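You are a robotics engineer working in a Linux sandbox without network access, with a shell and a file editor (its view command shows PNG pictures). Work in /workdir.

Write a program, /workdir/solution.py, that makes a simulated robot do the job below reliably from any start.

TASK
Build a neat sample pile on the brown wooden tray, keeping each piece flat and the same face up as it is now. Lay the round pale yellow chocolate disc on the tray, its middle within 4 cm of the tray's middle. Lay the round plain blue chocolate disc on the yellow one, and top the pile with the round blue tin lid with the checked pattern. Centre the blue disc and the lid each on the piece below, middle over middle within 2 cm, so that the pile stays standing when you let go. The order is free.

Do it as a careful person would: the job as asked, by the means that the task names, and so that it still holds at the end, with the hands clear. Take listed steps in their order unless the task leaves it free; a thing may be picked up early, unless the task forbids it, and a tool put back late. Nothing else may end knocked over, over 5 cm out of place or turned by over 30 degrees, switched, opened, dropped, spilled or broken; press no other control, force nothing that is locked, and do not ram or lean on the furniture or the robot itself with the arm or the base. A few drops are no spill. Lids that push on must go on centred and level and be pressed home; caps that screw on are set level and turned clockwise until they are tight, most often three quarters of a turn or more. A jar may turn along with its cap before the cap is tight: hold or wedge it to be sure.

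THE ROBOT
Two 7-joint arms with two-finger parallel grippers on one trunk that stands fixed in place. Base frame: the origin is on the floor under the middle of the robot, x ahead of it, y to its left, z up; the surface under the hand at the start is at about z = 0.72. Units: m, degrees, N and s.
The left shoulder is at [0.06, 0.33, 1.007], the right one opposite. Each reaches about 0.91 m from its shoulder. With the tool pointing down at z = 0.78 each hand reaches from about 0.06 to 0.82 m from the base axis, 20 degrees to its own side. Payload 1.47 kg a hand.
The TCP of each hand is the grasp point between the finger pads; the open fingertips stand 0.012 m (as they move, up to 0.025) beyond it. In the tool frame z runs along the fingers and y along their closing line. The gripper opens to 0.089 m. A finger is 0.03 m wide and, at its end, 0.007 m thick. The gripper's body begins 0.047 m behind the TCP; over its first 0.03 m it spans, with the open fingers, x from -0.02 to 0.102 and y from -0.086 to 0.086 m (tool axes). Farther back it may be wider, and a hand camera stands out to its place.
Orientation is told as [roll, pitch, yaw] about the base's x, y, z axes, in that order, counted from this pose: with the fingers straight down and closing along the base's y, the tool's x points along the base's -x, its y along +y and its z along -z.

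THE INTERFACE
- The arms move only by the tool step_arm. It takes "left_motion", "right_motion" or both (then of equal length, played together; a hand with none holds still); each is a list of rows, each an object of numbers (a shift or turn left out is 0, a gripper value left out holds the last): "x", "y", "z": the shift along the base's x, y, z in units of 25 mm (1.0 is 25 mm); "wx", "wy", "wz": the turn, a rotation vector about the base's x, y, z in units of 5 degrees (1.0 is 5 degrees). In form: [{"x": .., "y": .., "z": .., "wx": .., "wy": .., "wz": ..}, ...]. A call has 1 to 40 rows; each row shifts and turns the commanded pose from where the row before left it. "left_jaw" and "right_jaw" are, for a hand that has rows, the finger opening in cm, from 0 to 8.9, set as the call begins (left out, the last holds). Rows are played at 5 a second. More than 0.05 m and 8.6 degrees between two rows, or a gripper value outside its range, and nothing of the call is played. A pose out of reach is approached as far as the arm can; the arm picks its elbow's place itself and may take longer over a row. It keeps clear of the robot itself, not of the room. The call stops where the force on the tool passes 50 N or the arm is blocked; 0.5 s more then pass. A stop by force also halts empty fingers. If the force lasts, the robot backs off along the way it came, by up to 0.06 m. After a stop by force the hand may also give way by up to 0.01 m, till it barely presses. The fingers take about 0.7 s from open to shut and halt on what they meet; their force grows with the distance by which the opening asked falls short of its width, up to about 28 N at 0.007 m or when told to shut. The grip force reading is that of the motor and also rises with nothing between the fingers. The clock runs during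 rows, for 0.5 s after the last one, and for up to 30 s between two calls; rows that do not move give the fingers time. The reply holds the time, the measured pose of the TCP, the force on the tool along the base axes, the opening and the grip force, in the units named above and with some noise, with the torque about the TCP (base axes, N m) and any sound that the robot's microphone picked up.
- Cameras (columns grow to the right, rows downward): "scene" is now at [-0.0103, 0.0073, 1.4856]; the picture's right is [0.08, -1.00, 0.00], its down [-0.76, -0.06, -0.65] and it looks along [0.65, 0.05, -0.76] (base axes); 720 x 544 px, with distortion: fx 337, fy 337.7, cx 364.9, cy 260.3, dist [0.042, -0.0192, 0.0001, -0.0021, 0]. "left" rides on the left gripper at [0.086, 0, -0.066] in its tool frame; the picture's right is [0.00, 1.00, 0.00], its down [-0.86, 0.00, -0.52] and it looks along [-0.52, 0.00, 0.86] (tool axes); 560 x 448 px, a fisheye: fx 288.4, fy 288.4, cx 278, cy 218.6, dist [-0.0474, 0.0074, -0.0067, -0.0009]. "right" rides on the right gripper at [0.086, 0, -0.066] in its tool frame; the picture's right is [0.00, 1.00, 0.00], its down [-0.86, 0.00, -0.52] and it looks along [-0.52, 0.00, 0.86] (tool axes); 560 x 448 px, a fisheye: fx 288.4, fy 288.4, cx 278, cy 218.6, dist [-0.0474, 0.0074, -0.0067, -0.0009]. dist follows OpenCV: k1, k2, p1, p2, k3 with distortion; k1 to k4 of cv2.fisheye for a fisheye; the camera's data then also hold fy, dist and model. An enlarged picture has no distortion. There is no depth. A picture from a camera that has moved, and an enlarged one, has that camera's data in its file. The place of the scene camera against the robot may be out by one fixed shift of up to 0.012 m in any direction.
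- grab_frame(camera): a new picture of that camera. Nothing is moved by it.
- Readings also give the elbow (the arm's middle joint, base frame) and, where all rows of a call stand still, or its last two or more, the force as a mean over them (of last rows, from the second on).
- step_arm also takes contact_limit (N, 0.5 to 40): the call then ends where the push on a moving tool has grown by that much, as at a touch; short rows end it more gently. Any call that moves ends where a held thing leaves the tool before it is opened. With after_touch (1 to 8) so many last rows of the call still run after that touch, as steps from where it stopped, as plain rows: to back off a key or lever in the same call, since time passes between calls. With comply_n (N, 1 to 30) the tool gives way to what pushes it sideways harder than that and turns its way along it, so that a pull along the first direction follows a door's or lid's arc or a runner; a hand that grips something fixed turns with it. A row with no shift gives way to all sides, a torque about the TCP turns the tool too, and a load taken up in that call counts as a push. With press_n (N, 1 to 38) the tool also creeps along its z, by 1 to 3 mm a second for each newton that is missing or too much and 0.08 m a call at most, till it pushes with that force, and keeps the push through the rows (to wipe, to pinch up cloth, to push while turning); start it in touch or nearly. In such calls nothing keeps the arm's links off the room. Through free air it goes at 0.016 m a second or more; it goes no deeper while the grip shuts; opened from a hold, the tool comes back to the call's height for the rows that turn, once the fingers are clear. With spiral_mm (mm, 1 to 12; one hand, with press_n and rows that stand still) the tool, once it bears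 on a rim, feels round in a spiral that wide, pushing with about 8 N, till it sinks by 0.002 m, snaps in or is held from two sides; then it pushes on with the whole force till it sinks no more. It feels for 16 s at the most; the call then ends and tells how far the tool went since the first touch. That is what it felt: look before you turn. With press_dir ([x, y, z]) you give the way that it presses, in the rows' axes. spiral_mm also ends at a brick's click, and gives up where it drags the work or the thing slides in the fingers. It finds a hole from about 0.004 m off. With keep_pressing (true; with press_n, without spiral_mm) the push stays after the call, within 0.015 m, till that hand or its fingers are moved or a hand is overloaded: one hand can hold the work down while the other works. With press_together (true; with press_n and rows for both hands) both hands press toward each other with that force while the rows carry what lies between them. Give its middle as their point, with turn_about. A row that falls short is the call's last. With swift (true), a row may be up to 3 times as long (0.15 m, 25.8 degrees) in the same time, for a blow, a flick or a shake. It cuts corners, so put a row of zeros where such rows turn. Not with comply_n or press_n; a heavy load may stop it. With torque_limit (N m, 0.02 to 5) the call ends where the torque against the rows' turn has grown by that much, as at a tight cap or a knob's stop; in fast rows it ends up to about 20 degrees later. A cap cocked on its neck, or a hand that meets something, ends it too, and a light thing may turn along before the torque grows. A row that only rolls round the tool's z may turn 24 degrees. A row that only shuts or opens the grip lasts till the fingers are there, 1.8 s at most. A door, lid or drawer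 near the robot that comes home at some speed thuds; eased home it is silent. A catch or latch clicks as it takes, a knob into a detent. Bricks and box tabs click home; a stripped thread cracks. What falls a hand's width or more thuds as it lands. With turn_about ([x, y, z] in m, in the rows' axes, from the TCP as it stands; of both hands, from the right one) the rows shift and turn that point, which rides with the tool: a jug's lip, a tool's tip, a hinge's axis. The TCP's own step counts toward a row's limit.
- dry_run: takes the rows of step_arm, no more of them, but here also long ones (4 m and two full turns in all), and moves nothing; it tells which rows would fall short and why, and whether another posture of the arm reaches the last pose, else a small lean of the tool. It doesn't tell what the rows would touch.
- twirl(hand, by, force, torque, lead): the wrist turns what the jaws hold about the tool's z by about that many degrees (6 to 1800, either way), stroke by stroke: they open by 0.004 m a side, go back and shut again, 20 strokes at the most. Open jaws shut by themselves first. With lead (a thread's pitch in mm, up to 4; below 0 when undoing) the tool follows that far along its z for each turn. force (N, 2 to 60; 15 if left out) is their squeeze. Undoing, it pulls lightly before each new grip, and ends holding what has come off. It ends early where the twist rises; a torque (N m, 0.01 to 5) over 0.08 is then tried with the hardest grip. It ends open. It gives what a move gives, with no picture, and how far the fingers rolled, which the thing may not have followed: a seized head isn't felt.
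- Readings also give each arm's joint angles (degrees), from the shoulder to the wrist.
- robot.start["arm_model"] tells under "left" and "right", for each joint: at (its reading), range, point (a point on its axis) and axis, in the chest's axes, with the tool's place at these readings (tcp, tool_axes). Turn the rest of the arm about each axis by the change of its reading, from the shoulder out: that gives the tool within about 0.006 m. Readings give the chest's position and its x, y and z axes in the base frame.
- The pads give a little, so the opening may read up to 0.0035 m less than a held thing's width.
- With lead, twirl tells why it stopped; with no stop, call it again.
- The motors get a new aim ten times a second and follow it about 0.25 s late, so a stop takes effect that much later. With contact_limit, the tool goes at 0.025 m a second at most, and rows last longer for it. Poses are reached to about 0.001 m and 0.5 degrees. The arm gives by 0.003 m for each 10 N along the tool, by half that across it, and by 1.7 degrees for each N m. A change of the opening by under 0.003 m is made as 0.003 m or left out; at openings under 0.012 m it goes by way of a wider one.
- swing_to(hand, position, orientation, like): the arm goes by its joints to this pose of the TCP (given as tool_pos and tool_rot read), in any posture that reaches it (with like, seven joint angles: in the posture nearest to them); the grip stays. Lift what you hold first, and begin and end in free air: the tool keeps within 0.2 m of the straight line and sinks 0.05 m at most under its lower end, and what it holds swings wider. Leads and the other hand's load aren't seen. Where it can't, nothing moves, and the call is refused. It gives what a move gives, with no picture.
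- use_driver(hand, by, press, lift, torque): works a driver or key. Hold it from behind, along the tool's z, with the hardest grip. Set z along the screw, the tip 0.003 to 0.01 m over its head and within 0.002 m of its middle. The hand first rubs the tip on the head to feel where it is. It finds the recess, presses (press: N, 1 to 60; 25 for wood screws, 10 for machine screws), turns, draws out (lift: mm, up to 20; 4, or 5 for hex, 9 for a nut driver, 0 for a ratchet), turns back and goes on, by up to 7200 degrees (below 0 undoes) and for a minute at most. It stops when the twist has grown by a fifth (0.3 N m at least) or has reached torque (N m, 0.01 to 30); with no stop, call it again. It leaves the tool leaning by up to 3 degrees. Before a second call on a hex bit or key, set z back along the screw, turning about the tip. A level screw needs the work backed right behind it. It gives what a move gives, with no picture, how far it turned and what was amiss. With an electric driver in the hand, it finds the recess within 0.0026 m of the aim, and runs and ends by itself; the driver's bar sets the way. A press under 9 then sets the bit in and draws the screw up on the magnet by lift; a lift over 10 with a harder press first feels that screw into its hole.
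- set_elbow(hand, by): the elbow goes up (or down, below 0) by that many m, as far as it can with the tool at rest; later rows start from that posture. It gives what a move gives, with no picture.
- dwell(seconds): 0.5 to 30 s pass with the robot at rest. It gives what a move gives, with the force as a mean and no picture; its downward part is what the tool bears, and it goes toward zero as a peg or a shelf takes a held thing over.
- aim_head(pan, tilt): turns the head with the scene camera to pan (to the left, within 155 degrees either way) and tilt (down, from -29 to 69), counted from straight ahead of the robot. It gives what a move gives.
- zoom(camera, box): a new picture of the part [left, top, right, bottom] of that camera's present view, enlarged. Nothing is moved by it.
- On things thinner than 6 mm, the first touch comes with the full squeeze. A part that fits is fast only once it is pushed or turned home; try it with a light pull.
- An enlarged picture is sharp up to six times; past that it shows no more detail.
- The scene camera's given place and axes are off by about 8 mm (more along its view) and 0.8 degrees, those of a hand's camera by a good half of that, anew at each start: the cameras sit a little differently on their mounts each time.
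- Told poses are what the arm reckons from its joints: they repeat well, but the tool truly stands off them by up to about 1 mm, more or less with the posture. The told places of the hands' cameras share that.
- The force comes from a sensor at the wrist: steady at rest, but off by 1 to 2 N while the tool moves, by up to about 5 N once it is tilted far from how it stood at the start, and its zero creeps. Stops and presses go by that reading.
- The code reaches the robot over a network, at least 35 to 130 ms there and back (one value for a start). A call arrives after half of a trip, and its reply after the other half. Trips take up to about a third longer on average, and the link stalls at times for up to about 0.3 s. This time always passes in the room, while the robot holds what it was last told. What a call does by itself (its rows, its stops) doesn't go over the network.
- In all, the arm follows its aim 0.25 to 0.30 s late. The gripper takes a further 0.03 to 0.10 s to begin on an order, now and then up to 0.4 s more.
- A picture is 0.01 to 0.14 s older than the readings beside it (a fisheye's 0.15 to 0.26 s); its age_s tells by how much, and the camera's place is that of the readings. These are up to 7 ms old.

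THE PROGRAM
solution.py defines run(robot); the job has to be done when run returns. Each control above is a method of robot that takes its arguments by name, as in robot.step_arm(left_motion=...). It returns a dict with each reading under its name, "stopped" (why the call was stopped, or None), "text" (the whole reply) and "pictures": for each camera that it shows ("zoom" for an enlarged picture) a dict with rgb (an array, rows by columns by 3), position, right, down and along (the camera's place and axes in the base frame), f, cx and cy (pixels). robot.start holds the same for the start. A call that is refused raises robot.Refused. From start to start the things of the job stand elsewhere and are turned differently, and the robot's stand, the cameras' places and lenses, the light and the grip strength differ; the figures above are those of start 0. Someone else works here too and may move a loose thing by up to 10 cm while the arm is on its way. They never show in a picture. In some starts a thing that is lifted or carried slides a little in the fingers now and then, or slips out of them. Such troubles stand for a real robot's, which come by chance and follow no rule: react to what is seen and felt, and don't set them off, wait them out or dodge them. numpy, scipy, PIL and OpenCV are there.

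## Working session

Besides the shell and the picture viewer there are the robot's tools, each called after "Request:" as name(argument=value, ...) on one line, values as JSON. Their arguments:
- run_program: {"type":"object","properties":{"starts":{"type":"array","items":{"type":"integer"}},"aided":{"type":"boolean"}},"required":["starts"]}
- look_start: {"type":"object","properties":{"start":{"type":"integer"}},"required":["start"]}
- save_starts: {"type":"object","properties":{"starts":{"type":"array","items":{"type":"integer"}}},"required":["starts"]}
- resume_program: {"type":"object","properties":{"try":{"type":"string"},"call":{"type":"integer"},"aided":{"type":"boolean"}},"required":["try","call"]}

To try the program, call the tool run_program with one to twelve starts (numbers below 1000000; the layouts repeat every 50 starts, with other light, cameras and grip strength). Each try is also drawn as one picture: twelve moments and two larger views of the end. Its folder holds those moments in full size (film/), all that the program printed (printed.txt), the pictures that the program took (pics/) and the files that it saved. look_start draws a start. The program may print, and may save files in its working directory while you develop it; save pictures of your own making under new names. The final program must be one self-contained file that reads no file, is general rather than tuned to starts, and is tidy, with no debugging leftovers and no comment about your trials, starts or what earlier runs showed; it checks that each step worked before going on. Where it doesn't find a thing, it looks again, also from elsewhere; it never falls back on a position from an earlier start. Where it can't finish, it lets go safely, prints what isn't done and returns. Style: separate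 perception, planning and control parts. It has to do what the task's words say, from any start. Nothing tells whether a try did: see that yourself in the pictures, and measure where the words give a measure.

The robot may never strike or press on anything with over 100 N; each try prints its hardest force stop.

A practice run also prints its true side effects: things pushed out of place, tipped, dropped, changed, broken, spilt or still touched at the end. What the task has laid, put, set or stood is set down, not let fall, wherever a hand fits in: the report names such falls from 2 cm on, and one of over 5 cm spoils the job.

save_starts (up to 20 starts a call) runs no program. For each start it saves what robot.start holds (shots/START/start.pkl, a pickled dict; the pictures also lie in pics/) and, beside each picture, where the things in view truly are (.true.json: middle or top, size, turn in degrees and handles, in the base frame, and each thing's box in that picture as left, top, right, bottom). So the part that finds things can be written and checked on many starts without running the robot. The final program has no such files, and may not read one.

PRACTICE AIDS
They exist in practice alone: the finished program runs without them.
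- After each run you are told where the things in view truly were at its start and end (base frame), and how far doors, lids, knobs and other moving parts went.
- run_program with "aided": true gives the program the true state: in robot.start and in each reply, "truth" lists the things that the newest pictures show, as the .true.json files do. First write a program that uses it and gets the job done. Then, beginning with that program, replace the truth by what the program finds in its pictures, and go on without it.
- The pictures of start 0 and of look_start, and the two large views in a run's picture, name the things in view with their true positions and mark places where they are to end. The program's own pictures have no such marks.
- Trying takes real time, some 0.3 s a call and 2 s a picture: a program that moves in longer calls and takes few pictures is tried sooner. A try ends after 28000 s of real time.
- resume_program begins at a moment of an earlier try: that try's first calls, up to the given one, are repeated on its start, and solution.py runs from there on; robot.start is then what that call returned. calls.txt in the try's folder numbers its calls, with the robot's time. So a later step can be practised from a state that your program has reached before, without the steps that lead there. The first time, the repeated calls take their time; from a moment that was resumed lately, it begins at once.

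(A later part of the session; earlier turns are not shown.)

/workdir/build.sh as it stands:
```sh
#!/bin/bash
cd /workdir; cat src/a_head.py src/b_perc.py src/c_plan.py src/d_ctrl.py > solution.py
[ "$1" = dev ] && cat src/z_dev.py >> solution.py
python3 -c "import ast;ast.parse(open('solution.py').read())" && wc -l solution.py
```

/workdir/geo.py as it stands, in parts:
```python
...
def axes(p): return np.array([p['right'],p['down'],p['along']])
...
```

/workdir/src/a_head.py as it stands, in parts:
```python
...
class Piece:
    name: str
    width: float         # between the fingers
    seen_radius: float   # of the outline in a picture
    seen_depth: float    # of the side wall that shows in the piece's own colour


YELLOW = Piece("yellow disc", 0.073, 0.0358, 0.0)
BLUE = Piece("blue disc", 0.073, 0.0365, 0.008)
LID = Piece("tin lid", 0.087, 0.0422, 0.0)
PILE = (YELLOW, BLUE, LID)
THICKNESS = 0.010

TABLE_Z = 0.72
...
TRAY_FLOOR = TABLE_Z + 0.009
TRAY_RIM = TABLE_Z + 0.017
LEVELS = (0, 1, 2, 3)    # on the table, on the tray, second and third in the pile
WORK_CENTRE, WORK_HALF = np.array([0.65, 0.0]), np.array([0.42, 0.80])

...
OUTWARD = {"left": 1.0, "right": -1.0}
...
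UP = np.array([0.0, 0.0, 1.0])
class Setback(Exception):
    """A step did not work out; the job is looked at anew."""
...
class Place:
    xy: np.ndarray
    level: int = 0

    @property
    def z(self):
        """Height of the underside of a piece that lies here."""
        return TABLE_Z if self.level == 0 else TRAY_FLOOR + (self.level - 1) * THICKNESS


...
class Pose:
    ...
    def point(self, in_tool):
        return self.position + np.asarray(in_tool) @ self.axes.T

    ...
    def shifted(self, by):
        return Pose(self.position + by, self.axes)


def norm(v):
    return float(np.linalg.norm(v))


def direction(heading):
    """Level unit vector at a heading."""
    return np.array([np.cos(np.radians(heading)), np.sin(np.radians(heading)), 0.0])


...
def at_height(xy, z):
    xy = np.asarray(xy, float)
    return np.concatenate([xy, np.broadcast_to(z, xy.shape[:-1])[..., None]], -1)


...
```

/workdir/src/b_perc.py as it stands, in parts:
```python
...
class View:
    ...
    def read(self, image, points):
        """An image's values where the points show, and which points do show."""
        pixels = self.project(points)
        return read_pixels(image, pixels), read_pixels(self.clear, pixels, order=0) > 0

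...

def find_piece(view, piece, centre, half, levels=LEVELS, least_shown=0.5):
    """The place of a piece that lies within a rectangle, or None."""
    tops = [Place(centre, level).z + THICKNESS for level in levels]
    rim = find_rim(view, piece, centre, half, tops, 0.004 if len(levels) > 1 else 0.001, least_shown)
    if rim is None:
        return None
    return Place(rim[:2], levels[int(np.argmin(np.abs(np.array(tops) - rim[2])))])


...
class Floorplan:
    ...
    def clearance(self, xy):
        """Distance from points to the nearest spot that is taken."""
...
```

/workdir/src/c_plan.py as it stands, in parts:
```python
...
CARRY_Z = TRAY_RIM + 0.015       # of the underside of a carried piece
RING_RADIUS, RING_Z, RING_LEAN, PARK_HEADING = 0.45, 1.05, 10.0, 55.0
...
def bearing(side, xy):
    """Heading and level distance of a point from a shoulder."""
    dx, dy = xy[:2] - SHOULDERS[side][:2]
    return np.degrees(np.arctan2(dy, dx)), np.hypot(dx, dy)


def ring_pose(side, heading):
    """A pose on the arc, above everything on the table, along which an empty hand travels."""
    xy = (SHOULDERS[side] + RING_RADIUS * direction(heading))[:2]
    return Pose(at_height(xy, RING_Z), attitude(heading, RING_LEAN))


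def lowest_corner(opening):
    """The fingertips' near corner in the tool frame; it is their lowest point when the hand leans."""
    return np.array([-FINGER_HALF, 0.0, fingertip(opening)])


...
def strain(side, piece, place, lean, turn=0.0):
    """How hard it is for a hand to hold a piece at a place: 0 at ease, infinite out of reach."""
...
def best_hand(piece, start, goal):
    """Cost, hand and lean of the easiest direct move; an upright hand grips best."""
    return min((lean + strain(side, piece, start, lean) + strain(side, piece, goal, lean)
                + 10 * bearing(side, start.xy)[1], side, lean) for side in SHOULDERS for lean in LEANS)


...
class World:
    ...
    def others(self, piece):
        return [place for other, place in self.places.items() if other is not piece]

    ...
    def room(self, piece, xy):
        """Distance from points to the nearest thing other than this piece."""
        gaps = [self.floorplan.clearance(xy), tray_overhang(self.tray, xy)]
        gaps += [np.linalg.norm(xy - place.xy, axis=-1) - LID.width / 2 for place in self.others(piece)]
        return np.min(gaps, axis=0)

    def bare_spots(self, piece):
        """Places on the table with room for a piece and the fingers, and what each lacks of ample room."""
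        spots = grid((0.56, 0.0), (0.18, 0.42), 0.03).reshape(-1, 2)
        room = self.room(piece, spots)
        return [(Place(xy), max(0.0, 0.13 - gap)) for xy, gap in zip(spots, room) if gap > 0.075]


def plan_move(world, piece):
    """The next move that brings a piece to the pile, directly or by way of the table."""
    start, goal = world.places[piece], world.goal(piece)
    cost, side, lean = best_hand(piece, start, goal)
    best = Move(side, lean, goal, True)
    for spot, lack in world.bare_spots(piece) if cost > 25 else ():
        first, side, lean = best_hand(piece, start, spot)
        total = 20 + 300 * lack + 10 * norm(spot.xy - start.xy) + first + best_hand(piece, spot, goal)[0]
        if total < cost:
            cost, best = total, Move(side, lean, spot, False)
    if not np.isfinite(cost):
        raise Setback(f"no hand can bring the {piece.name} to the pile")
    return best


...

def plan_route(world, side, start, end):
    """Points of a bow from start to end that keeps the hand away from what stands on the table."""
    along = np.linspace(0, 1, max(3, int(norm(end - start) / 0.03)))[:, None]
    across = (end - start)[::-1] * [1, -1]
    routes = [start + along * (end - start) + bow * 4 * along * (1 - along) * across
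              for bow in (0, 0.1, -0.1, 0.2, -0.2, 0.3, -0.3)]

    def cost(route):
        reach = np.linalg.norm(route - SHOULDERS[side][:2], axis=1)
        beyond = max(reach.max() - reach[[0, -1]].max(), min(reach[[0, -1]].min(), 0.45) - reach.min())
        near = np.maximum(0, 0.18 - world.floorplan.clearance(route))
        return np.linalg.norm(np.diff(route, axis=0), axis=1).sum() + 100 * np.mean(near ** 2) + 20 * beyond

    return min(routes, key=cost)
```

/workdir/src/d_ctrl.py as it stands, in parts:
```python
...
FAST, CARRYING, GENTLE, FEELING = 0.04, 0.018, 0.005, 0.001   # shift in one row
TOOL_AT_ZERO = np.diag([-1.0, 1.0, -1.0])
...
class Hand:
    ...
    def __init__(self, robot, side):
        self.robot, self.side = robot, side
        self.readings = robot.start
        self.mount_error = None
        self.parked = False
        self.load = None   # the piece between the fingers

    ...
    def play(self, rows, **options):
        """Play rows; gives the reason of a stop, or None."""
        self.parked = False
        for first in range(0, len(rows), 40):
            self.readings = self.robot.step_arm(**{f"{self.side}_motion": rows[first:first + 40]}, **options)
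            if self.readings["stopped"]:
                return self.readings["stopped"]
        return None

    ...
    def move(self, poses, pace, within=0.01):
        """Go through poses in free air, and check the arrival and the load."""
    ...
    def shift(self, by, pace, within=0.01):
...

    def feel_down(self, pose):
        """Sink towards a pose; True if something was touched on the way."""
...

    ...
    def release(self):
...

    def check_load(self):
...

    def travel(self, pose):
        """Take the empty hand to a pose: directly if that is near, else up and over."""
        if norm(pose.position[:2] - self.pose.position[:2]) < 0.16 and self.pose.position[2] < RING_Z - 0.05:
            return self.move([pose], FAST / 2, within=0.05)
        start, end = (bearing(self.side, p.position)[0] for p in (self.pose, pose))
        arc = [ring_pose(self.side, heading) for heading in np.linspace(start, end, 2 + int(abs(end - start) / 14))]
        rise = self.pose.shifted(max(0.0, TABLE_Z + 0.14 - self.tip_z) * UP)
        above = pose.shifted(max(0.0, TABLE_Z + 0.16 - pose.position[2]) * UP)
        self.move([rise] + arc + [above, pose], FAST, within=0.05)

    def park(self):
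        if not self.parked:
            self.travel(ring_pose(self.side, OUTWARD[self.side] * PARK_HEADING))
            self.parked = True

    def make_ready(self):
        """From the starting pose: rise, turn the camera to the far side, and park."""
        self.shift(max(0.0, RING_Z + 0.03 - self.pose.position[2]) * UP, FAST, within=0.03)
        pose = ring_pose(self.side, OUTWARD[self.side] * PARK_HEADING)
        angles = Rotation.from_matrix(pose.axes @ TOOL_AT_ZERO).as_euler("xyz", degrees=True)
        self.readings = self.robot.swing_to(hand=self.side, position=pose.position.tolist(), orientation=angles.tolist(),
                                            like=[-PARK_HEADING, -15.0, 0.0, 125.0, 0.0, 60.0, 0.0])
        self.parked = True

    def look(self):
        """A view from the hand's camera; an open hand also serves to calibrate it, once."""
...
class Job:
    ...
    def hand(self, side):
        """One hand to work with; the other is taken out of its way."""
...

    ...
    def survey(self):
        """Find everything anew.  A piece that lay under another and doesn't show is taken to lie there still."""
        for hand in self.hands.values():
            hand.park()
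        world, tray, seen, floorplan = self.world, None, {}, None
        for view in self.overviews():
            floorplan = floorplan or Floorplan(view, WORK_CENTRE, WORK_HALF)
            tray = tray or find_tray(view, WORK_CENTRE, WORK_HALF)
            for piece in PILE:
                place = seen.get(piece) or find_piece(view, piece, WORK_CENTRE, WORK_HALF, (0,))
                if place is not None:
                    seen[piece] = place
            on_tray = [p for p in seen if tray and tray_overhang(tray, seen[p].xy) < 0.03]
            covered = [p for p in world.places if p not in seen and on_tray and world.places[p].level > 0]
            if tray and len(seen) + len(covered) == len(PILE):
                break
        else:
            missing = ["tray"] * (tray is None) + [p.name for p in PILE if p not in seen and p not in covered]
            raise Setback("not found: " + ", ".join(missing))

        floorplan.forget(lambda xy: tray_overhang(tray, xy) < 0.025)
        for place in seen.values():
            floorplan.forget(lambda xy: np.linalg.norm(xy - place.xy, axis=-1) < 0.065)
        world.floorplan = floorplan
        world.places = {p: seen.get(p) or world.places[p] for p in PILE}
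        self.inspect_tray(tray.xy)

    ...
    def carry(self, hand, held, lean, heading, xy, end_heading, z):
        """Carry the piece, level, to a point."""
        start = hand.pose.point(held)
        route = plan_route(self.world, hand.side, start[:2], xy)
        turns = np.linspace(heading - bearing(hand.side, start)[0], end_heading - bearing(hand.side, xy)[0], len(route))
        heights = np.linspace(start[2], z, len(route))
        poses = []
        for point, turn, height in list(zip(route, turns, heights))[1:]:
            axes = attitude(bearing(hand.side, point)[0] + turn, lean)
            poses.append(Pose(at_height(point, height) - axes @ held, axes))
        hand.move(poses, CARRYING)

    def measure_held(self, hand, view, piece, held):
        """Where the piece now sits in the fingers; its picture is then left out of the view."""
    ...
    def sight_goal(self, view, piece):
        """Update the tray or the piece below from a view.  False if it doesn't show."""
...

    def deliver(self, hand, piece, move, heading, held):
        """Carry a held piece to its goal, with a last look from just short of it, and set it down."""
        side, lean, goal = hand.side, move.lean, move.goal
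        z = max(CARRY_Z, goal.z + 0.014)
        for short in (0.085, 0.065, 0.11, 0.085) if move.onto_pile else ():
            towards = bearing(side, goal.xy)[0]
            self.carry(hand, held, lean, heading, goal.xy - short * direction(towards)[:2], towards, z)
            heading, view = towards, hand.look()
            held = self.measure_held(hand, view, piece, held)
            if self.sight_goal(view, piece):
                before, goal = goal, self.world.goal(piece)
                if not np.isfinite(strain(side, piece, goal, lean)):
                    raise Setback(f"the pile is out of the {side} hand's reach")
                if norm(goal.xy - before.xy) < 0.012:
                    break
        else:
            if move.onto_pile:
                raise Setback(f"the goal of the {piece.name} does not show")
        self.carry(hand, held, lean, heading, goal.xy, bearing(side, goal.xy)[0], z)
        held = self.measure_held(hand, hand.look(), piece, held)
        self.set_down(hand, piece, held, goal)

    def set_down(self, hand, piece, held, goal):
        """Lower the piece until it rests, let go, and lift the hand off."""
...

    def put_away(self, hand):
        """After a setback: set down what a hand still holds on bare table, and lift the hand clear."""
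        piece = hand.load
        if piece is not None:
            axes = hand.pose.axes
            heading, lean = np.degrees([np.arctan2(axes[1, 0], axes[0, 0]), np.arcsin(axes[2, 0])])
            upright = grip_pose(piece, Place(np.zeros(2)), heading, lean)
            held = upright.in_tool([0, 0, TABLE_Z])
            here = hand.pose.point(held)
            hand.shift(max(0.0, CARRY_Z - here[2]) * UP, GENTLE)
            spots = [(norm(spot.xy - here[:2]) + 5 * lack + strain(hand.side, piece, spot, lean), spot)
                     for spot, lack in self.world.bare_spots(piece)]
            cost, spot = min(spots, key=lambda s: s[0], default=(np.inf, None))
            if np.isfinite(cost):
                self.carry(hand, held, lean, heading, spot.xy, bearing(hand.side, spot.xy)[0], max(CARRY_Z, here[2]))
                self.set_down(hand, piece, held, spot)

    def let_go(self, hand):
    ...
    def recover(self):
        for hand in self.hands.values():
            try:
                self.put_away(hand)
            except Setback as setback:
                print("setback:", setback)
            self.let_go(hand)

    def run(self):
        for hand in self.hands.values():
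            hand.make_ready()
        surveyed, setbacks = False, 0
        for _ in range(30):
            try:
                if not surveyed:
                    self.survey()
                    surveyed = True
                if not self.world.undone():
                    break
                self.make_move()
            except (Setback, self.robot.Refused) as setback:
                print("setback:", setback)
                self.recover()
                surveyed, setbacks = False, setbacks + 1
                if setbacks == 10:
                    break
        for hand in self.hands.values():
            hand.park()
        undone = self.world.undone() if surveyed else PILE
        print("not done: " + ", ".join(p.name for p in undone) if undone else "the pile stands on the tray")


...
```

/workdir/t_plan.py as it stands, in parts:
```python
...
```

View /workdir/runs/004_start0/film.png

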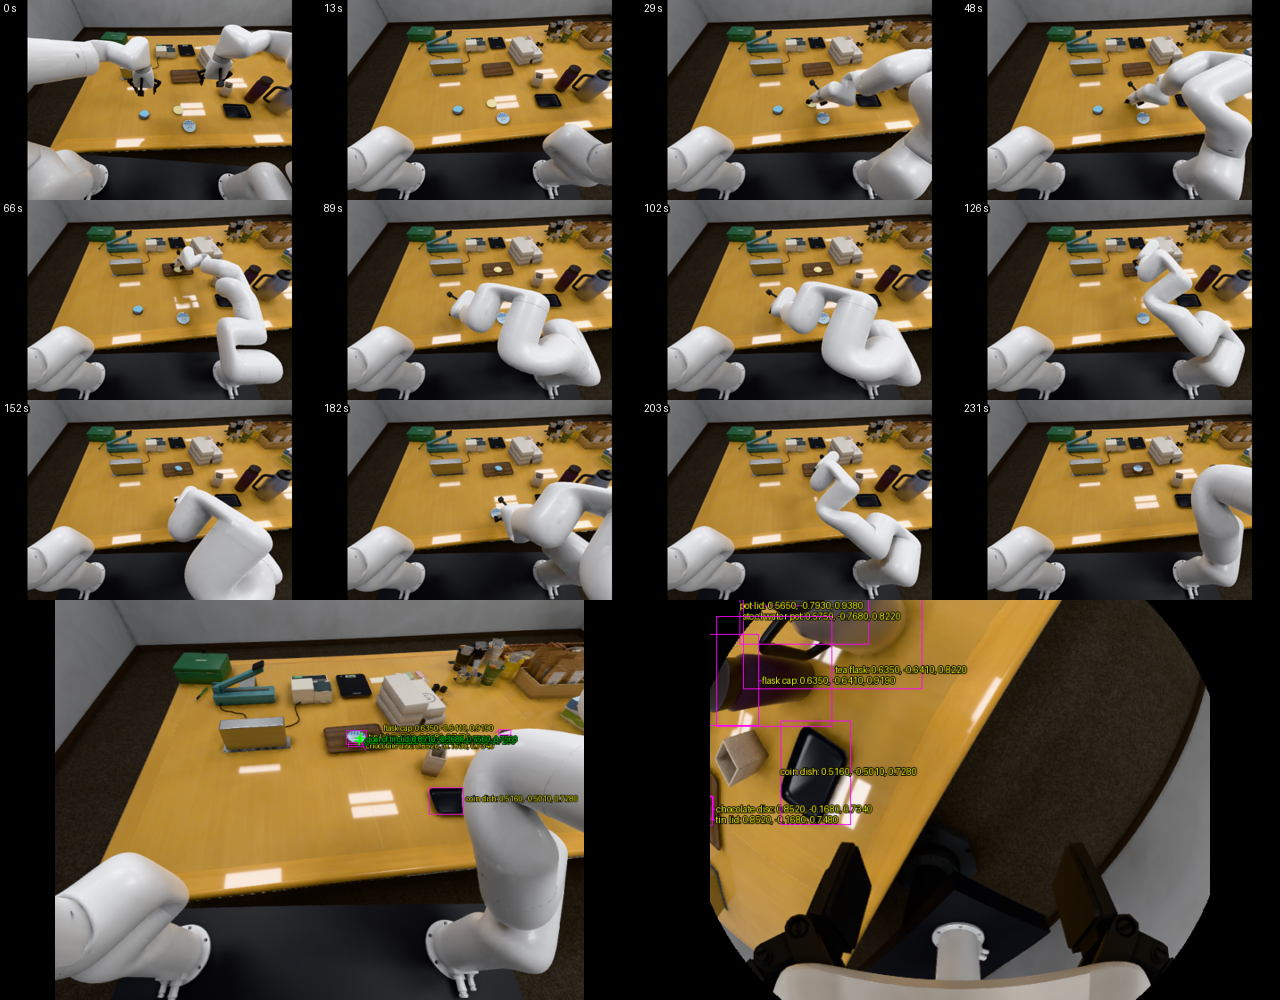

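```bash
cd /workdir && python3 - <<'E'
import re
def sub(f,a,b,n=1):
    s=open(f).read(); assert s.count(a)>=1,(f,a); 
    if n==1: assert s.count(a)==1,(f,a,s.count(a))
    open(f,'w').write(s.replace(a,b))
A,B,C,D='src/a_head.py','src/b_perc.py','src/c_plan.py','src/d_ctrl.py'
sub(A,'''    seen_depth: float    # of the side wall that shows in the piece's own colour
''','''    seen_depth: float    # of the side wall that shows in the piece's own colour
    levels: tuple        # at which it may lie; the last is its place in the pile
''')
sub(A,'''YELLOW = Piece("yellow disc", 0.073, 0.0358, 0.0)
BLUE = Piece("blue disc", 0.073, 0.0365, 0.008)
LID = Piece("tin lid", 0.087, 0.0422, 0.0)
PILE = (YELLOW, BLUE, LID)
THICKNESS = 0.010
''','''YELLOW = Piece("yellow disc", 0.073, 0.0362, 0.0, (0, 1))
BLUE = Piece("blue disc", 0.073, 0.0360, 0.008, (0, 1, 2))
LID = Piece("tin lid", 0.087, 0.0426, 0.0, (0, 1, 3))
PILE = (YELLOW, BLUE, LID)
THICKNESS = 0.010
LID_HOLLOW = 0.006       # how far the lid's skirt comes down over a disc
''')
sub(A,'''LEVELS = (0, 1, 2, 3)    # on the table, on the tray, second and third in the pile
''','''LEVEL_Z = (TABLE_Z, TRAY_FLOOR, TRAY_FLOOR + THICKNESS, TRAY_FLOOR + 2 * THICKNESS - LID_HOLLOW)
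''')
sub(A,'''    xy: np.ndarray
    level: int = 0
''','''    xy: np.ndarray
    level: int = 0       # on the table, on the tray, second or third in the pile
''')
sub(A,'''        return TABLE_Z if self.level == 0 else TRAY_FLOOR + (self.level - 1) * THICKNESS
''','''        return LEVEL_Z[self.level]
''')
sub(B,'''def find_piece(view, piece, centre, half, levels=LEVELS, least_shown=0.5):
    """The place of a piece that lies within a rectangle, or None."""
    tops = [Place(centre, level).z + THICKNESS for level in levels]
''','''def find_piece(view, piece, centre, half, levels=None, least_shown=0.5):
    """The place of a piece that lies within a rectangle, or None."""
    levels = levels or piece.levels
    tops = [LEVEL_Z[level] + THICKNESS for level in levels]
''')
sub(C,'''    for spot, lack in world.bare_spots(piece) if cost > 25 else ():
        first, side, lean = best_hand(piece, start, spot)
        total = 20 + 300 * lack + 10 * norm(spot.xy - start.xy) + first + best_hand(piece, spot, goal)[0]
        if total < cost:
''','''    least = best_hand(piece, goal, goal)[2]
    for spot, lack in world.bare_spots(piece):
        detour = 20 + 300 * lack + 10 * norm(spot.xy - start.xy)
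        if detour + least > cost:
            continue
        first, side, lean = best_hand(piece, start, spot)
        total = detour + first + best_hand(piece, spot, goal)[0]
        if total < cost:
''')
sub(C,'''def plan_route(world, side, start, end):
    """Points of a bow from start to end that keeps the hand away from what stands on the table."""''','''def plan_route(world, side, piece, start, end):
    """Points of a bow from start to end that keeps a carried piece away from what is on the table."""''')
sub(C,'''        near = np.maximum(0, 0.18 - world.floorplan.clearance(route))
''','''        near = np.maximum(0, 0.18 - world.floorplan.clearance(route))
        for place in world.others(piece):
            near += (place.level == 0) * np.maximum(0, 0.10 - np.linalg.norm(route - place.xy, axis=1))
''')
sub(D,'''        self.move([rise] + arc + [above, pose], FAST, within=0.05)

    def park(self):
        if not self.parked:
            self.travel(ring_pose(self.side, OUTWARD[self.side] * PARK_HEADING))
            self.parked = True

    def make_ready(self):
        """From the starting pose: rise, turn the camera to the far side, and park."""
        self.shift(max(0.0, RING_Z + 0.03 - self.pose.position[2]) * UP, FAST, within=0.03)
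        pose = ring_pose(self.side, OUTWARD[self.side] * PARK_HEADING)
        angles = Rotation.from_matrix(pose.axes @ TOOL_AT_ZERO).as_euler("xyz", degrees=True)
        self.readings = self.robot.swing_to(hand=self.side, position=pose.position.tolist(), orientation=angles.tolist(),
                                            like=[-PARK_HEADING, -15.0, 0.0, 125.0, 0.0, 60.0, 0.0])
        self.parked = True
''','''        self.move([rise] + arc, FAST, within=0.08)
        if abs(self.readings[f"{self.side}_joint angles"][2]) > 100:
            self.swing_to_ring(end)
        if norm(pose.position - self.pose.position) > 0.005 or norm(pose.axes - self.pose.axes) > 0.05:
            self.move([above, pose], FAST, within=0.05)

    def swing_to_ring(self, heading):
        """Go to the ring by the joints, into the posture that leaves each of them the most room."""
        pose = ring_pose(self.side, heading)
        angles = Rotation.from_matrix(pose.axes @ TOOL_AT_ZERO).as_euler("xyz", degrees=True)
        posture = [-OUTWARD[self.side] * float(heading), -15.0, 0.0, 125.0, 0.0, 60.0, 0.0]
        self.readings = self.robot.swing_to(hand=self.side, position=pose.position.tolist(),
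                                            orientation=angles.tolist(), like=posture)

    def park(self):
        """Wait on the hand's own side, out of the pictures and of the other hand's way."""
        heading = OUTWARD[self.side] * PARK_HEADING
        if self.pose.axes[:2, 0] @ direction(bearing(self.side, self.pose.position)[0])[:2] < -0.5:
            self.shift(max(0.0, RING_Z + 0.03 - self.pose.position[2]) * UP, FAST, within=0.05)
            self.swing_to_ring(heading)
        elif norm(self.pose.position - ring_pose(self.side, heading).position) > 0.02:
            self.travel(ring_pose(self.side, heading))
''')
sub(D,'''        self.parked = False
        self.load = None''','''        self.load = None''')
sub(D,'''        self.parked = False
        for first''','''        for first''')
sub(D,"plan_route(self.world, hand.side, start[:2], xy)","plan_route(self.world, hand.side, hand.load, start[:2], xy)")
s=open(D).read()
a=s.index('    def deliver(self'); b=s.index('    def put_away(self')
s=s[:a]+'''    def line_up(self, hand, piece, lean, heading, held, goal):
        """Carry a piece to just short of the pile and see where exactly it has to go."""
        for short in (0.085, 0.065, 0.11, 0.085):
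            towards = bearing(hand.side, goal.xy)[0]
            self.carry(hand, held, lean, heading, goal.xy - short * direction(towards)[:2], towards, hover_z(goal))
            heading, view = towards, hand.look()
            held = self.measure_held(hand, view, piece, held)
            if self.sight_goal(view, piece):
                before, goal = goal, self.world.goal(piece)
                if not np.isfinite(strain(hand.side, piece, goal, lean)):
                    raise Setback(f"the pile is out of the {hand.side} hand's reach")
                if norm(goal.xy - before.xy) < 0.012:
                    return heading, held, goal
        raise Setback(f"the goal of the {piece.name} does not show")

    def deliver(self, hand, piece, move, heading, held):
        """Carry a held piece to its goal and set it down; if it meets something too early, aim once more."""
        goal = move.goal
        for last_try in (False, False, True):
            if move.onto_pile:
                heading, held, goal = self.line_up(hand, piece, move.lean, heading, held, goal)
            towards = bearing(hand.side, goal.xy)[0]
            self.carry(hand, held, move.lean, heading, goal.xy, towards, hover_z(goal))
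            heading, view = towards, hand.look()
            held = self.measure_held(hand, view, piece, held)
            if move.onto_pile and self.sight_goal(view, piece) and norm(self.world.goal(piece).xy - goal.xy) > 0.02:
                goal = self.world.goal(piece)
                continue
            if self.lower(hand, piece, held, goal) < 0.004 or last_try or not move.onto_pile:
                return self.leave(hand, piece, goal)
            hand.shift((hover_z(goal) - hand.pose.point(held)[2]) * UP, GENTLE)
        raise Setback(f"the goal of the {piece.name} does not stay in place")

    def lower(self, hand, piece, held, goal):
        """Lower the piece until it rests.  Gives how much higher that is than it should be."""
        resting = hand.pose.shifted(at_height(goal.xy, goal.z) - hand.pose.point(held))
        hand.move([resting.shifted(0.012 * UP)], GENTLE)
        touched = hand.feel_down(resting.shifted(-0.007 * UP))
        hand.check_load()
        if not touched:
            hand.shift(0.025 * UP, GENTLE)
            raise Setback(f"the {piece.name} found nothing to rest on")
        return hand.pose.position[2] - resting.position[2]

    def leave(self, hand, piece, place):
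        """Let go of a resting piece and lift the hand off it."""
        hand.release()
        self.world.places[piece] = place
        hand.shift(0.012 * UP, 0.003)
        hand.shift(0.02 * UP, CARRYING)

'''+s[b:]
s=s.replace('''                self.set_down(hand, piece, held, spot)
''','''                self.lower(hand, piece, held, spot)
                self.leave(hand, piece, spot)
''')
s=s.replace('''        for hand in self.hands.values():
            hand.make_ready()
        surveyed''','''        surveyed''')
s=s.replace('''        for hand in self.hands.values():
            hand.park()
        undone = ''','''        for hand in self.hands.values():
            try:
                hand.park()
            except (Setback, self.robot.Refused) as setback:
                print("setback:", setback)
        undone = ''')
s=s.replace('''            except Setback as setback:
                print("setback:", setback)
            self.let_go''','''            except (Setback, self.robot.Refused) as setback:
                print("setback:", setback)
            self.let_go''')
open(D,'w').write(s)
sub(C,'''def lowest_corner(opening):''','''def hover_z(goal):
    """Height of the underside of a piece that is carried over its goal."""
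    return max(CARRY_Z, goal.z + 0.018)


def lowest_corner(opening):''')
E
./build.sh dev && python3 t_plan.py
```

```text
1227 solution.py
0 r=0.824 ['y:r30', 'b:r30', 't:r0[ 0.41 -0.12]', 't:r30'] 1.1s
1 r=0.762 ['y:r0[0.56 0.15]', 'y:r15', 'b:l40', 't:r15'] 0.9s
2 r=0.791 ['y:l25', 'b:l25', 't:l25'] 0.0s
3 r=0.775 ['y:l20', 'b:l20', 't:l20'] 0.0s
4 r=0.780 ['y:l20', 'b:l20', 't:l20'] 0.0s
5 r=0.828 ['y:l30', 'b:l0[0.56 0.36]', 'b:l30', 't:l30'] 0.5s
6 r=0.857 ['y:l40', 'b:l40', 't:l40'] 0.0s
7 r=0.764 ['y:l15', 'b:l15', 't:l15'] 0.0s
8 r=0.780 ['y:l20', 'b:l20', 't:l20'] 0.0s
9 r=0.727 ['y:r5', 'b:l15', 't:r5'] 0.0s
10 r=0.727 ['y:r5', 'b:r5', 't:r5'] 0.0s
11 r=0.750 ['y:r15', 'b:l20', 't:r15'] 0.0s
12 r=0.676 ['y:l0', 'b:l0', 't:l0'] 0.0s
13 r=0.782 ['y:l20', 'b:l20', 't:l20'] 0.0s
14 r=0.763 ['y:r15', 'b:r15', 't:r15'] 0.0s
15 r=0.707 ['y:l0', 'b:l0', 't:l0'] 0.0s
16 r=0.845 ['y:l35', 'b:l35', 't:l35'] 0.0s
17 r=0.856 ['y:r40', 'b:l10[0.68 0.12]', 'b:r40', 't:r40'] 0.7s
18 r=0.797 ['y:l25', 'b:l25', 't:l25'] 0.0s
19 r=0.696 ['y:r0', 'b:r0', 't:r0'] 0.0s
20 r=0.766 ['y:l15', 'b:l15', 't:l20'] 0.0s
21 r=0.826 ['y:l30', 'b:l30', 't:l30'] 0.0s
22 r=0.724 ['y:r5', 'b:r20', 't:r5'] 0.3s
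23 r=0.828 ['y:r30', 'b:l0[0.62 0.18]', 'b:r30', 't:r30'] 0.5s
24 r=0.742 ['y:l10', 'b:l10', 't:l10'] 0.0s
25 r=0.847 ['y:l35', 'b:l35', 't:l35'] 0.0s
26 r=0.699 ['y:l0', 'b:l0', 't:l0'] 0.0s
27 r=0.662 ['y:r0', 'b:l0', 't:l0'] 0.0s
28 r=0.785 ['y:l25', 'b:l25', 't:r25'] 0.0s
29 r=0.740 ['y:l10', 'b:l10', 't:l10'] 0.0s
```

```bash
cd /workdir && sed -i 's/position)\[0\])\[:2\] < -0.5:/position)[0])[:2] < 0:/' src/d_ctrl.py && grep -n "\[:2\] < 0:" src/d_ctrl.py && ./build.sh dev
```

```text
118:        if self.pose.axes[:2, 0] @ direction(bearing(self.side, self.pose.position)[0])[:2] < 0:
1227 solution.py
```

Request:
run_program(starts=[1,6,12,17], aided=true)

```text
start 1: the program ran to its end; ended at 245 s after 113 calls; force stops 0; side effects: none; picture: runs/005_start1/film.png
truly, at the start (base frame, m): chocolate disc middle [0.411, -0.392, 0.725], turned 82.0 degrees; walnut tray top [0.785, -0.094, 0.729], turned 108.0 degrees; chocolate disc middle [0.746, 0.178, 0.725], turned 37.0 degrees; tin lid middle [0.543, -0.047, 0.725], turned 83.0 degrees; coin dish middle [0.605, -0.411, 0.728], turned 78.0 degrees; walnut tray middle [0.785, -0.094, 0.728], turned 108.0 degrees
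truly, at the end (base frame, m): chocolate disc middle [0.776, -0.098, 0.734], turned 109.0 degrees; walnut tray top [0.785, -0.094, 0.729], turned 108.0 degrees; chocolate disc middle [0.775, -0.097, 0.745], turned 18.0 degrees; tin lid middle [0.775, -0.096, 0.748], turned 71.0 degrees; pot lid middle [0.591, -0.707, 0.938], turned 55.0 degrees; steel water pot middle [0.606, -0.685, 0.822], turned 55.0 degrees; flask cap middle [0.692, -0.574, 0.919], turned 83.0 degrees; white serving dish middle [0.382, -0.959, 0.731], turned 87.0 degrees
truly, parts that move: milk chocolate stock box lid turns from 0 (shut) to 150 (open) degrees: -0 at the start, -0 to -0 on the way, -0 at the end; matcha chocolate stock box lid turns from 0 (shut) to 150 (open) degrees: -0 at the start, -0 to -0 on the way, -0 at the end; nut chocolate stock box lid turns from 0 (shut) to 150 (open) degrees: -0 at the start, -0 to -0 on the way, -0 at the end; fruit chocolate stock box lid turns from 0 (shut) to 150 (open) degrees: -0 at the start, -0 to -0 on the way, -0 at the end
 0.6974, -0.1236,  0.7706]))
    find_rim ('blue disc', array([ 0.7742, -0.0979,  0.7493]))
101 t220.2 r [deliver carry] [0.7761, -0.0976, 0.779] [0.1, 15.2, -162.0] F[-0.1, 0.3, 0.0] op 0.0868 27.8 j[5, 62, 21, 59, -25, 46, 11] 
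102 PIC right ('cho', [0.776, -0.098, 0.734], 0) ('wal', [0.785, -0.094, 0.729], None) ('cho', [0.775, -0.097, 0.745], 0) ('tin', [0.771, -0.098, 0.765], 1)
    find_rim ('tin lid', array([ 0.7705, -0.0997,  0.769 ]))
    find_rim ('blue disc', None)
103 t222.1 r [deliver lower] [0.7794, -0.0958, 0.7753] [0.1, 15.2, -162.0] F[-0.2, 0.0, 0.0] op 0.0868 28.1 j[6, 64, 21, 57, -25, 47, 11] 
104 t226.0 r [deliver lower feel_down] [0.7801, -0.0958, 0.7617] [0.1, 15.2, -162.0] F[-0.3, -0.2, 1.0] op 0.0868 28.4 j[6, 65, 21, 56, -25, 46, 11] stopped in row 17 (right hand): the force on the tool changed by as much as was asked; the commanded pose now 
105 t227.2 r [deliver lower check_load] [0.7801, -0.0954, 0.7617] [0.1, 15.2, -162.0] F[-0.5, 0.1, 0.8] op 0.0868 27.5 j[6, 65, 21, 56, -25, 46, 11] 
106 t228.6 r [leave release set_jaw] [0.7801, -0.0954, 0.7618] [0.1, 15.2, -162.0] F[-0.2, 0.1, 0.5] op 0.0889 0.0 j[6, 65, 21, 56, -25, 46, 11] 
107 t231.0 r [leave] [0.7801, -0.0957, 0.7732] [0.1, 15.2, -162.0] F[-0.3, 0.5, 0.0] op 0.0889 0.2 j[6, 64, 21, 56, -25, 47, 10] 
108 t232.8 r [leave] [0.7797, -0.096, 0.7933] [0.1, 15.2, -162.0] F[-0.2, 0.1, -0.1] op 0.0889 0.1 j[6, 62, 21, 57, -24, 48, 10] 
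109 t235.2 r [locate travel] [0.7148, -0.1175, 0.8569] [-0.1, 14.8, -162.0] F[-0.3, 0.1, 0.0] op 0.0889 0.0 j[0, 41, 24, 84, -22, 43, 12] 
110 PIC right ('cho', [0.776, -0.098, 0.734], 0) ('wal', [0.785, -0.094, 0.729], None) ('cho', [0.775, -0.097, 0.745], 0) ('tin', [0.775, -0.096, 0.748], 0)
    find_rim ('tin lid', array([ 0.775 , -0.0963,  0.7526]))
111 t237.5 r [inspect_tray travel] [0.7375, -0.1111, 0.8988] [0.0, 29.9, -162.2] F[-0.3, 0.3, -0.1] op 0.0889 0.1 j[-1, 35, 22, 93, -26, 24, 17] 
112 PIC right ('cho', [0.776, -0.098, 0.734], 0) ('wal', [0.785, -0.094, 0.729], None) ('cho', [0.775, -0.097, 0.745], 0) ('tin', [0.775, -0.096, 0.748], 0)
    find_tray Tray(xy=array([ 0.786, -0.096]), yaw=np.float64(19.0), doubt=np.float64(0.0020000000000000018))
    find_rim ('yellow disc', None)
    find_rim ('blue disc', None)
    find_rim ('tin lid', array([ 0.7756, -0.0968,  0.7533]))
113 t244.8 r [park travel] [0.3179, -0.6994, 1.0498] [0.2, 10.2, 124.9] F[-0.2, 0.1, 0.1] op 0.0889 0.1 j[-51, -13, -2, 120, -1, 63, 0] 
the pile stands on the tray

start 6: the program ran to its end; ended at 248 s after 113 calls; force stops 0; side effects: none; picture: runs/005_start6/film.png
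truly, at the start (base frame, m): chocolate disc middle [0.466, -0.063, 0.725], turned -1.0 degrees; walnut tray top [0.879, 0.078, 0.729], turned -90.0 degrees; chocolate disc middle [0.652, 0.344, 0.725], turned -32.0 degrees; tin lid middle [0.52, 0.124, 0.725], turned 83.0 degrees; coin dish middle [0.583, -0.241, 0.728], turned 78.0 degrees; wooden pen holder middle [0.754, -0.234, 0.77], turned 57.0 degrees; flask cap middle [0.67, -0.403, 0.919], turned 83.0 degrees; tea flask middle [0.67, -0.403, 0.822], turned 83.0 degrees; walnut tray middle [0.879, 0.078, 0.728], turned -90.0 degrees
truly, at the end (base frame, m): chocolate disc middle [0.858, 0.083, 0.734], turned 26.0 degrees; walnut tray top [0.879, 0.078, 0.729], turned -90.0 degrees; tin lid middle [0.858, 0.084, 0.748], turned 97.0 degrees; pot lid middle [0.568, -0.537, 0.938], turned 55.0 degrees; steel water pot middle [0.583, -0.515, 0.822], turned 55.0 degrees; white serving dish middle [0.375, -0.981, 0.731], turned 87.0 degrees
truly, parts that move: nut chocolate stock box lid turns from 0 (shut) to 150 (open) degrees: -0 at the start, -0 to -0 on the way, -0 at the end; matcha chocolate stock box lid turns from 0 (shut) to 150 (open) degrees: -0 at the start, -0 to -0 on the way, -0 at the end
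tin', [0.776, 0.109, 0.763], 0)
    find_rim ('tin lid', array([0.7775, 0.108 , 0.7683]))
    find_rim ('blue disc', array([0.857, 0.083, 0.751]))
101 t222.3 l [deliver carry] [0.8573, 0.0829, 0.7834] [-0.1, 39.6, 162.8] F[0.2, 0.3, 0.1] op 0.0868 26.3 j[14, 70, 4, 54, -10, 15, 5] 
102 PIC left ('cho', [0.858, 0.083, 0.734], 0) ('wal', [0.879, 0.078, 0.729], None) ('cho', [0.858, 0.084, 0.745], 0) ('tin', [0.856, 0.084, 0.766], 0)
    find_rim ('tin lid', array([0.8566, 0.0837, 0.7711]))
    find_rim ('blue disc', None)
103 t224.4 l [deliver lower] [0.857, 0.0832, 0.7778] [-0.1, 39.6, 162.8] F[0.6, -0.1, 0.0] op 0.0859 25.8 j[14, 71, 4, 54, -10, 15, 5] 
104 t228.3 l [deliver lower feel_down] [0.8581, 0.0831, 0.7657] [-0.1, 39.6, 162.8] F[0.0, -0.1, 0.9] op 0.0859 26.1 j[14, 73, 4, 52, -10, 15, 5] stopped in row 16 (left hand): the force on the tool changed by as much as was asked; the commanded pose now l
105 t229.5 l [deliver lower check_load] [0.8581, 0.0832, 0.7657] [-0.1, 39.6, 162.8] F[0.2, -0.1, 0.8] op 0.0859 25.8 j[14, 73, 4, 52, -10, 15, 5] 
106 t230.9 l [leave release set_jaw] [0.8572, 0.083, 0.766] [-0.1, 39.6, 162.8] F[0.2, 0.1, 0.2] op 0.0888 0.1 j[14, 72, 4, 52, -10, 15, 5] 
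107 t233.4 l [leave] [0.8578, 0.0833, 0.777] [-0.1, 39.6, 162.8] F[-0.1, 0.2, -0.1] op 0.0888 0.1 j[14, 71, 4, 53, -10, 15, 5] 
108 t235.2 l [leave] [0.8578, 0.083, 0.7967] [-0.1, 39.6, 162.8] F[0.4, -0.3, -0.2] op 0.0888 0.1 j[14, 68, 4, 55, -10, 16, 5] 
109 t237.4 l [locate travel] [0.7965, 0.1022, 0.8338] [-0.2, 39.9, 162.7] F[0.2, -0.1, 0.1] op 0.0888 0.0 j[13, 49, 3, 85, -11, 5, 8] 
110 PIC left ('cho', [0.858, 0.083, 0.734], 0) ('wal', [0.879, 0.078, 0.729], None) ('cho', [0.858, 0.084, 0.745], 0) ('tin', [0.858, 0.084, 0.748], 0)
    find_rim ('tin lid', array([0.8575, 0.0837, 0.7556]))
111 t240.0 l [inspect_tray travel] [0.8296, 0.0903, 0.8983] [0.2, 30.2, 162.9] F[0.7, -0.1, 0.3] op 0.0888 0.2 j[13, 55, 7, 57, -8, 37, 3] 
112 PIC left ('cho', [0.858, 0.083, 0.734], 0) ('wal', [0.879, 0.078, 0.729], None) ('cho', [0.858, 0.084, 0.745], 0) ('tin', [0.858, 0.084, 0.748], 0)
    find_tray Tray(xy=array([0.878, 0.076]), yaw=np.float64(0.0), doubt=np.float64(0.0020000000000000018))
    find_rim ('yellow disc', None)
    find_rim ('blue disc', None)
    find_rim ('tin lid', array([0.8579, 0.0839, 0.7564]))
113 t247.9 l [park travel] [0.3181, 0.6997, 1.0505] [0.0, 10.0, -125.2] F[0.6, 0.2, -0.1] op 0.0888 0.0 j[-27, -14, -24, 120, -7, 63, 5] 
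the pile stands on the tray

start 12: the program ran to its end; ended at 183 s after 89 calls; force stops 0; side effects: none; picture: runs/005_start12/film.png
truly, at the start (base frame, m): chocolate disc middle [0.437, -0.148, 0.725], turned -178.0 degrees; walnut tray top [0.713, 0.154, 0.729], turned 84.0 degrees; chocolate disc middle [0.527, 0.316, 0.725], turned 111.0 degrees; tin lid middle [0.467, 0.172, 0.725], turned 96.0 degrees; flask cap middle [0.73, -0.309, 0.919], turned 96.0 degrees; coin dish middle [0.609, -0.17, 0.728], turned 91.0 degrees; wooden pen holder middle [0.774, -0.125, 0.77], turned 70.0 degrees; tea flask middle [0.73, -0.309, 0.822], turned 96.0 degrees; pot lid middle [0.66, -0.461, 0.938], turned 68.0 degrees; walnut tray middle [0.713, 0.154, 0.728], turned 84.0 degrees; steel water pot middle [0.67, -0.437, 0.822], turned 68.0 degrees
truly, at the end (base frame, m): chocolate disc middle [0.693, 0.156, 0.734], turned -162.0 degrees; walnut tray top [0.713, 0.154, 0.729], turned 84.0 degrees; tin lid middle [0.694, 0.155, 0.748], turned 102.0 degrees; pot lid middle [0.66, -0.461, 0.938], turned 68.0 degrees
45], 0) ('tin', [0.614, 0.178, 0.766], 0)
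    find_rim ('tin lid', array([0.6117, 0.1788, 0.7683]))
    find_rim ('blue disc', array([0.6929, 0.1551, 0.7487]))
77 t158.0 l [deliver carry] [0.694, 0.1547, 0.778] [-0.1, 0.1, 164.7] F[0.3, -0.2, -0.1] op 0.0857 25.9 j[-3, 53, 28, 74, -27, 58, 14] 
78 PIC left ('cho', [0.693, 0.156, 0.734], 0) ('wal', [0.713, 0.154, 0.729], None) ('cho', [0.694, 0.156, 0.745], 0) ('tin', [0.694, 0.155, 0.769], 0)
    find_rim ('tin lid', array([0.6936, 0.1549, 0.7728]))
    find_rim ('blue disc', None)
79 t160.0 l [deliver lower] [0.6934, 0.1546, 0.7695] [-0.1, 0.1, 164.7] F[0.5, -0.2, 0.0] op 0.0857 25.3 j[-3, 54, 28, 74, -27, 57, 14] 
80 t163.7 l [deliver lower feel_down] [0.6936, 0.1553, 0.7577] [-0.1, 0.0, 164.7] F[0.6, -0.3, 0.6] op 0.0857 26.1 j[-3, 55, 27, 74, -27, 56, 14] stopped in row 15 (left hand): the force on the tool changed by as much as was asked; the commanded pose now l
81 t164.9 l [deliver lower check_load] [0.6936, 0.1553, 0.7577] [-0.1, 0.1, 164.7] F[0.4, 0.0, 0.6] op 0.0857 26.3 j[-3, 55, 27, 74, -27, 56, 14] 
82 t166.3 l [leave release set_jaw] [0.6935, 0.1553, 0.7577] [-0.1, 0.0, 164.7] F[0.3, -0.1, 0.1] op 0.0887 0.1 j[-3, 55, 27, 74, -27, 56, 14] 
83 t168.7 l [leave] [0.6936, 0.1554, 0.769] [-0.1, 0.1, 164.7] F[0.4, -0.1, -0.2] op 0.0887 0.1 j[-3, 54, 28, 75, -27, 57, 14] 
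84 t170.5 l [leave] [0.6931, 0.1552, 0.7896] [-0.1, 0.1, 164.7] F[0.1, -0.1, -0.1] op 0.0887 0.1 j[-3, 52, 28, 74, -26, 59, 13] 
85 t172.9 l [locate travel] [0.6607, 0.1644, 0.8693] [0.0, -0.2, 164.2] F[0.5, -0.1, 0.0] op 0.0887 0.0 j[-7, 39, 31, 83, -21, 63, 12] 
86 PIC left ('cho', [0.693, 0.156, 0.734], 0) ('wal', [0.713, 0.154, 0.729], None) ('cho', [0.694, 0.156, 0.745], 0) ('tin', [0.694, 0.155, 0.748], 0)
    find_rim ('tin lid', array([0.6944, 0.1554, 0.7534]))
87 t176.0 l [inspect_tray travel] [0.6648, 0.1688, 0.8987] [0.0, 30.3, 165.3] F[0.4, -0.1, 0.0] op 0.0887 0.0 j[-14, 21, 28, 116, -29, 16, 21] 
88 PIC left ('cho', [0.693, 0.156, 0.734], 0) ('wal', [0.713, 0.154, 0.729], None) ('cho', [0.694, 0.156, 0.745], 0) ('tin', [0.694, 0.155, 0.748], 0)
    find_tray Tray(xy=array([0.714, 0.156]), yaw=np.float64(174.0), doubt=np.float64(0.0))
    find_rim ('yellow disc', None)
    find_rim ('blue disc', None)
    find_rim ('tin lid', array([0.6951, 0.1565, 0.7553]))
89 t182.5 l [park travel] [0.3189, 0.6993, 1.0502] [0.1, 9.6, -125.3] F[0.4, -0.2, -0.1] op 0.0887 0.0 j[-60, -13, 4, 119, 1, 63, -1] 
the pile stands on the tray

start 17: the program ran to its end; ended at 315 s after 139 calls; force stops 0; side effects: none; picture: runs/005_start17/film.png
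truly, at the start (base frame, m): chocolate disc middle [0.498, -0.257, 0.725], turned 81.0 degrees; walnut tray top [0.883, -0.093, 0.729], turned -179.0 degrees; chocolate disc middle [0.776, 0.176, 0.725], turned 54.0 degrees; tin lid middle [0.533, -0.031, 0.725], turned 93.0 degrees; coin dish middle [0.655, -0.381, 0.728], turned 88.0 degrees; flask cap middle [0.767, -0.526, 0.919], turned 93.0 degrees; wooden pen holder middle [0.822, -0.346, 0.77], turned 67.0 degrees; tea flask middle [0.767, -0.526, 0.822], turned 93.0 degrees; pot lid middle [0.689, -0.674, 0.938], turned 65.0 degrees; steel water pot middle [0.7, -0.65, 0.822], turned 65.0 degrees; walnut tray middle [0.883, -0.093, 0.728], turned -179.0 degrees
truly, at the end (base frame, m): chocolate disc middle [0.861, -0.1, 0.734], turned 80.0 degrees; walnut tray top [0.883, -0.094, 0.729], turned -179.0 degrees; chocolate disc middle [0.862, -0.099, 0.745], turned 60.0 degrees; tin lid middle [0.861, -0.1, 0.748], turned 87.0 degrees; pot lid middle [0.689, -0.674, 0.938], turned 65.0 degrees; white serving dish middle [0.559, -0.874, 0.731], turned 97.0 degrees; steel water pot middle [0.7, -0.65, 0.822], turned 65.0 degrees
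truly, parts that move: milk chocolate stock box lid turns from 0 (shut) to 150 (open) degrees: -0 at the start, -0 to -0 on the way, -0 at the end; matcha chocolate stock box lid turns from 0 (shut) to 150 (open) degrees: -0 at the start, -0 to -0 on the way, -0 at the end; nut chocolate stock box lid turns from 0 (shut) to 150 (open) degrees: -0 at the start, -0 to -0 on the way, -0 at the end; dated stock box lid turns from 0 (shut) to 150 (open) degrees: -0 at the start, -0 to -0 on the way, -0 at the end; fruit chocolate stock box lid turns from 0 (shut) to 150 (open) degrees: -0 at the start, -0 to -0 on the way, -0 at the end
803, -0.1228,  0.768 ]))
    find_rim ('blue disc', array([ 0.862 , -0.0997,  0.7499]))
127 t289.1 r [deliver carry] [0.8619, -0.0996, 0.7843] [0.1, 40.1, -163.7] F[-0.7, -0.2, 0.3] op 0.0867 27.1 j[23, 70, -11, 54, 23, 16, -13] 
128 PIC right ('cho', [0.861, -0.1, 0.734], 0) ('wal', [0.883, -0.094, 0.729], None) ('cho', [0.862, -0.099, 0.745], 0) ('tin', [0.861, -0.1, 0.768], 0)
    find_rim ('tin lid', array([ 0.8617, -0.0997,  0.7704]))
    find_rim ('blue disc', None)
129 t291.1 r [deliver lower] [0.8618, -0.0995, 0.7796] [0.1, 40.1, -163.7] F[-0.6, 0.0, 0.4] op 0.0867 27.5 j[22, 71, -11, 54, 23, 15, -13] 
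130 t295.3 r [deliver lower feel_down] [0.8626, -0.0995, 0.7648] [0.1, 40.1, -163.7] F[-0.2, 0.3, 1.3] op 0.0867 27.2 j[22, 73, -11, 52, 23, 15, -13] stopped in row 18 (right hand): the force on the tool changed by as much as was asked; the commanded pose now 
131 t296.6 r [deliver lower check_load] [0.8626, -0.0995, 0.7648] [0.1, 40.1, -163.7] F[-0.6, 0.3, 1.1] op 0.0867 26.9 j[22, 73, -11, 52, 23, 15, -13] 
132 t298.0 r [leave release set_jaw] [0.8626, -0.0996, 0.7648] [0.1, 40.1, -163.7] F[-0.6, 0.2, 0.6] op 0.0888 0.0 j[22, 73, -11, 52, 23, 15, -13] 
133 t300.4 r [leave] [0.8621, -0.0997, 0.7763] [0.1, 40.1, -163.7] F[-0.4, 0.0, 0.3] op 0.0888 0.1 j[22, 71, -11, 53, 23, 15, -13] 
134 t302.2 r [leave] [0.8624, -0.0999, 0.7964] [0.1, 40.1, -163.7] F[-0.5, -0.1, 0.4] op 0.0888 0.1 j[22, 69, -11, 55, 23, 16, -13] 
135 t304.5 r [locate travel] [0.8014, -0.1167, 0.8332] [-0.1, 39.8, -163.8] F[-0.2, -0.1, 0.4] op 0.0888 0.0 j[24, 49, -8, 84, 25, 7, -19] 
136 PIC right ('cho', [0.861, -0.1, 0.734], 0) ('wal', [0.883, -0.094, 0.729], None) ('cho', [0.862, -0.099, 0.745], 0) ('tin', [0.861, -0.1, 0.748], 0)
    find_rim ('tin lid', array([ 0.8619, -0.0993,  0.7545]))
137 t306.9 r [inspect_tray travel] [0.8347, -0.1082, 0.8983] [0.0, 30.2, -164.3] F[-0.5, 0.0, 0.4] op 0.0888 0.0 j[24, 56, -16, 57, 19, 38, -8] 
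138 PIC right ('cho', [0.861, -0.1, 0.734], 0) ('wal', [0.883, -0.094, 0.729], None) ('cho', [0.862, -0.099, 0.745], 0) ('tin', [0.861, -0.1, 0.748], 0)
    find_tray Tray(xy=array([ 0.884, -0.094]), yaw=np.float64(90.0), doubt=np.float64(0.0028284271247461927))
    find_rim ('yellow disc', None)
    find_rim ('blue disc', None)
    find_rim ('tin lid', array([ 0.8617, -0.0989,  0.7547]))
139 t314.7 r [park travel] [0.3179, -0.6981, 1.0508] [-0.2, 9.7, 125.1] F[0.0, 0.2, 0.2] op 0.0888 0.1 j[4, -23, -50, 119, -20, 67, 16] 
the pile stands on the tray
```

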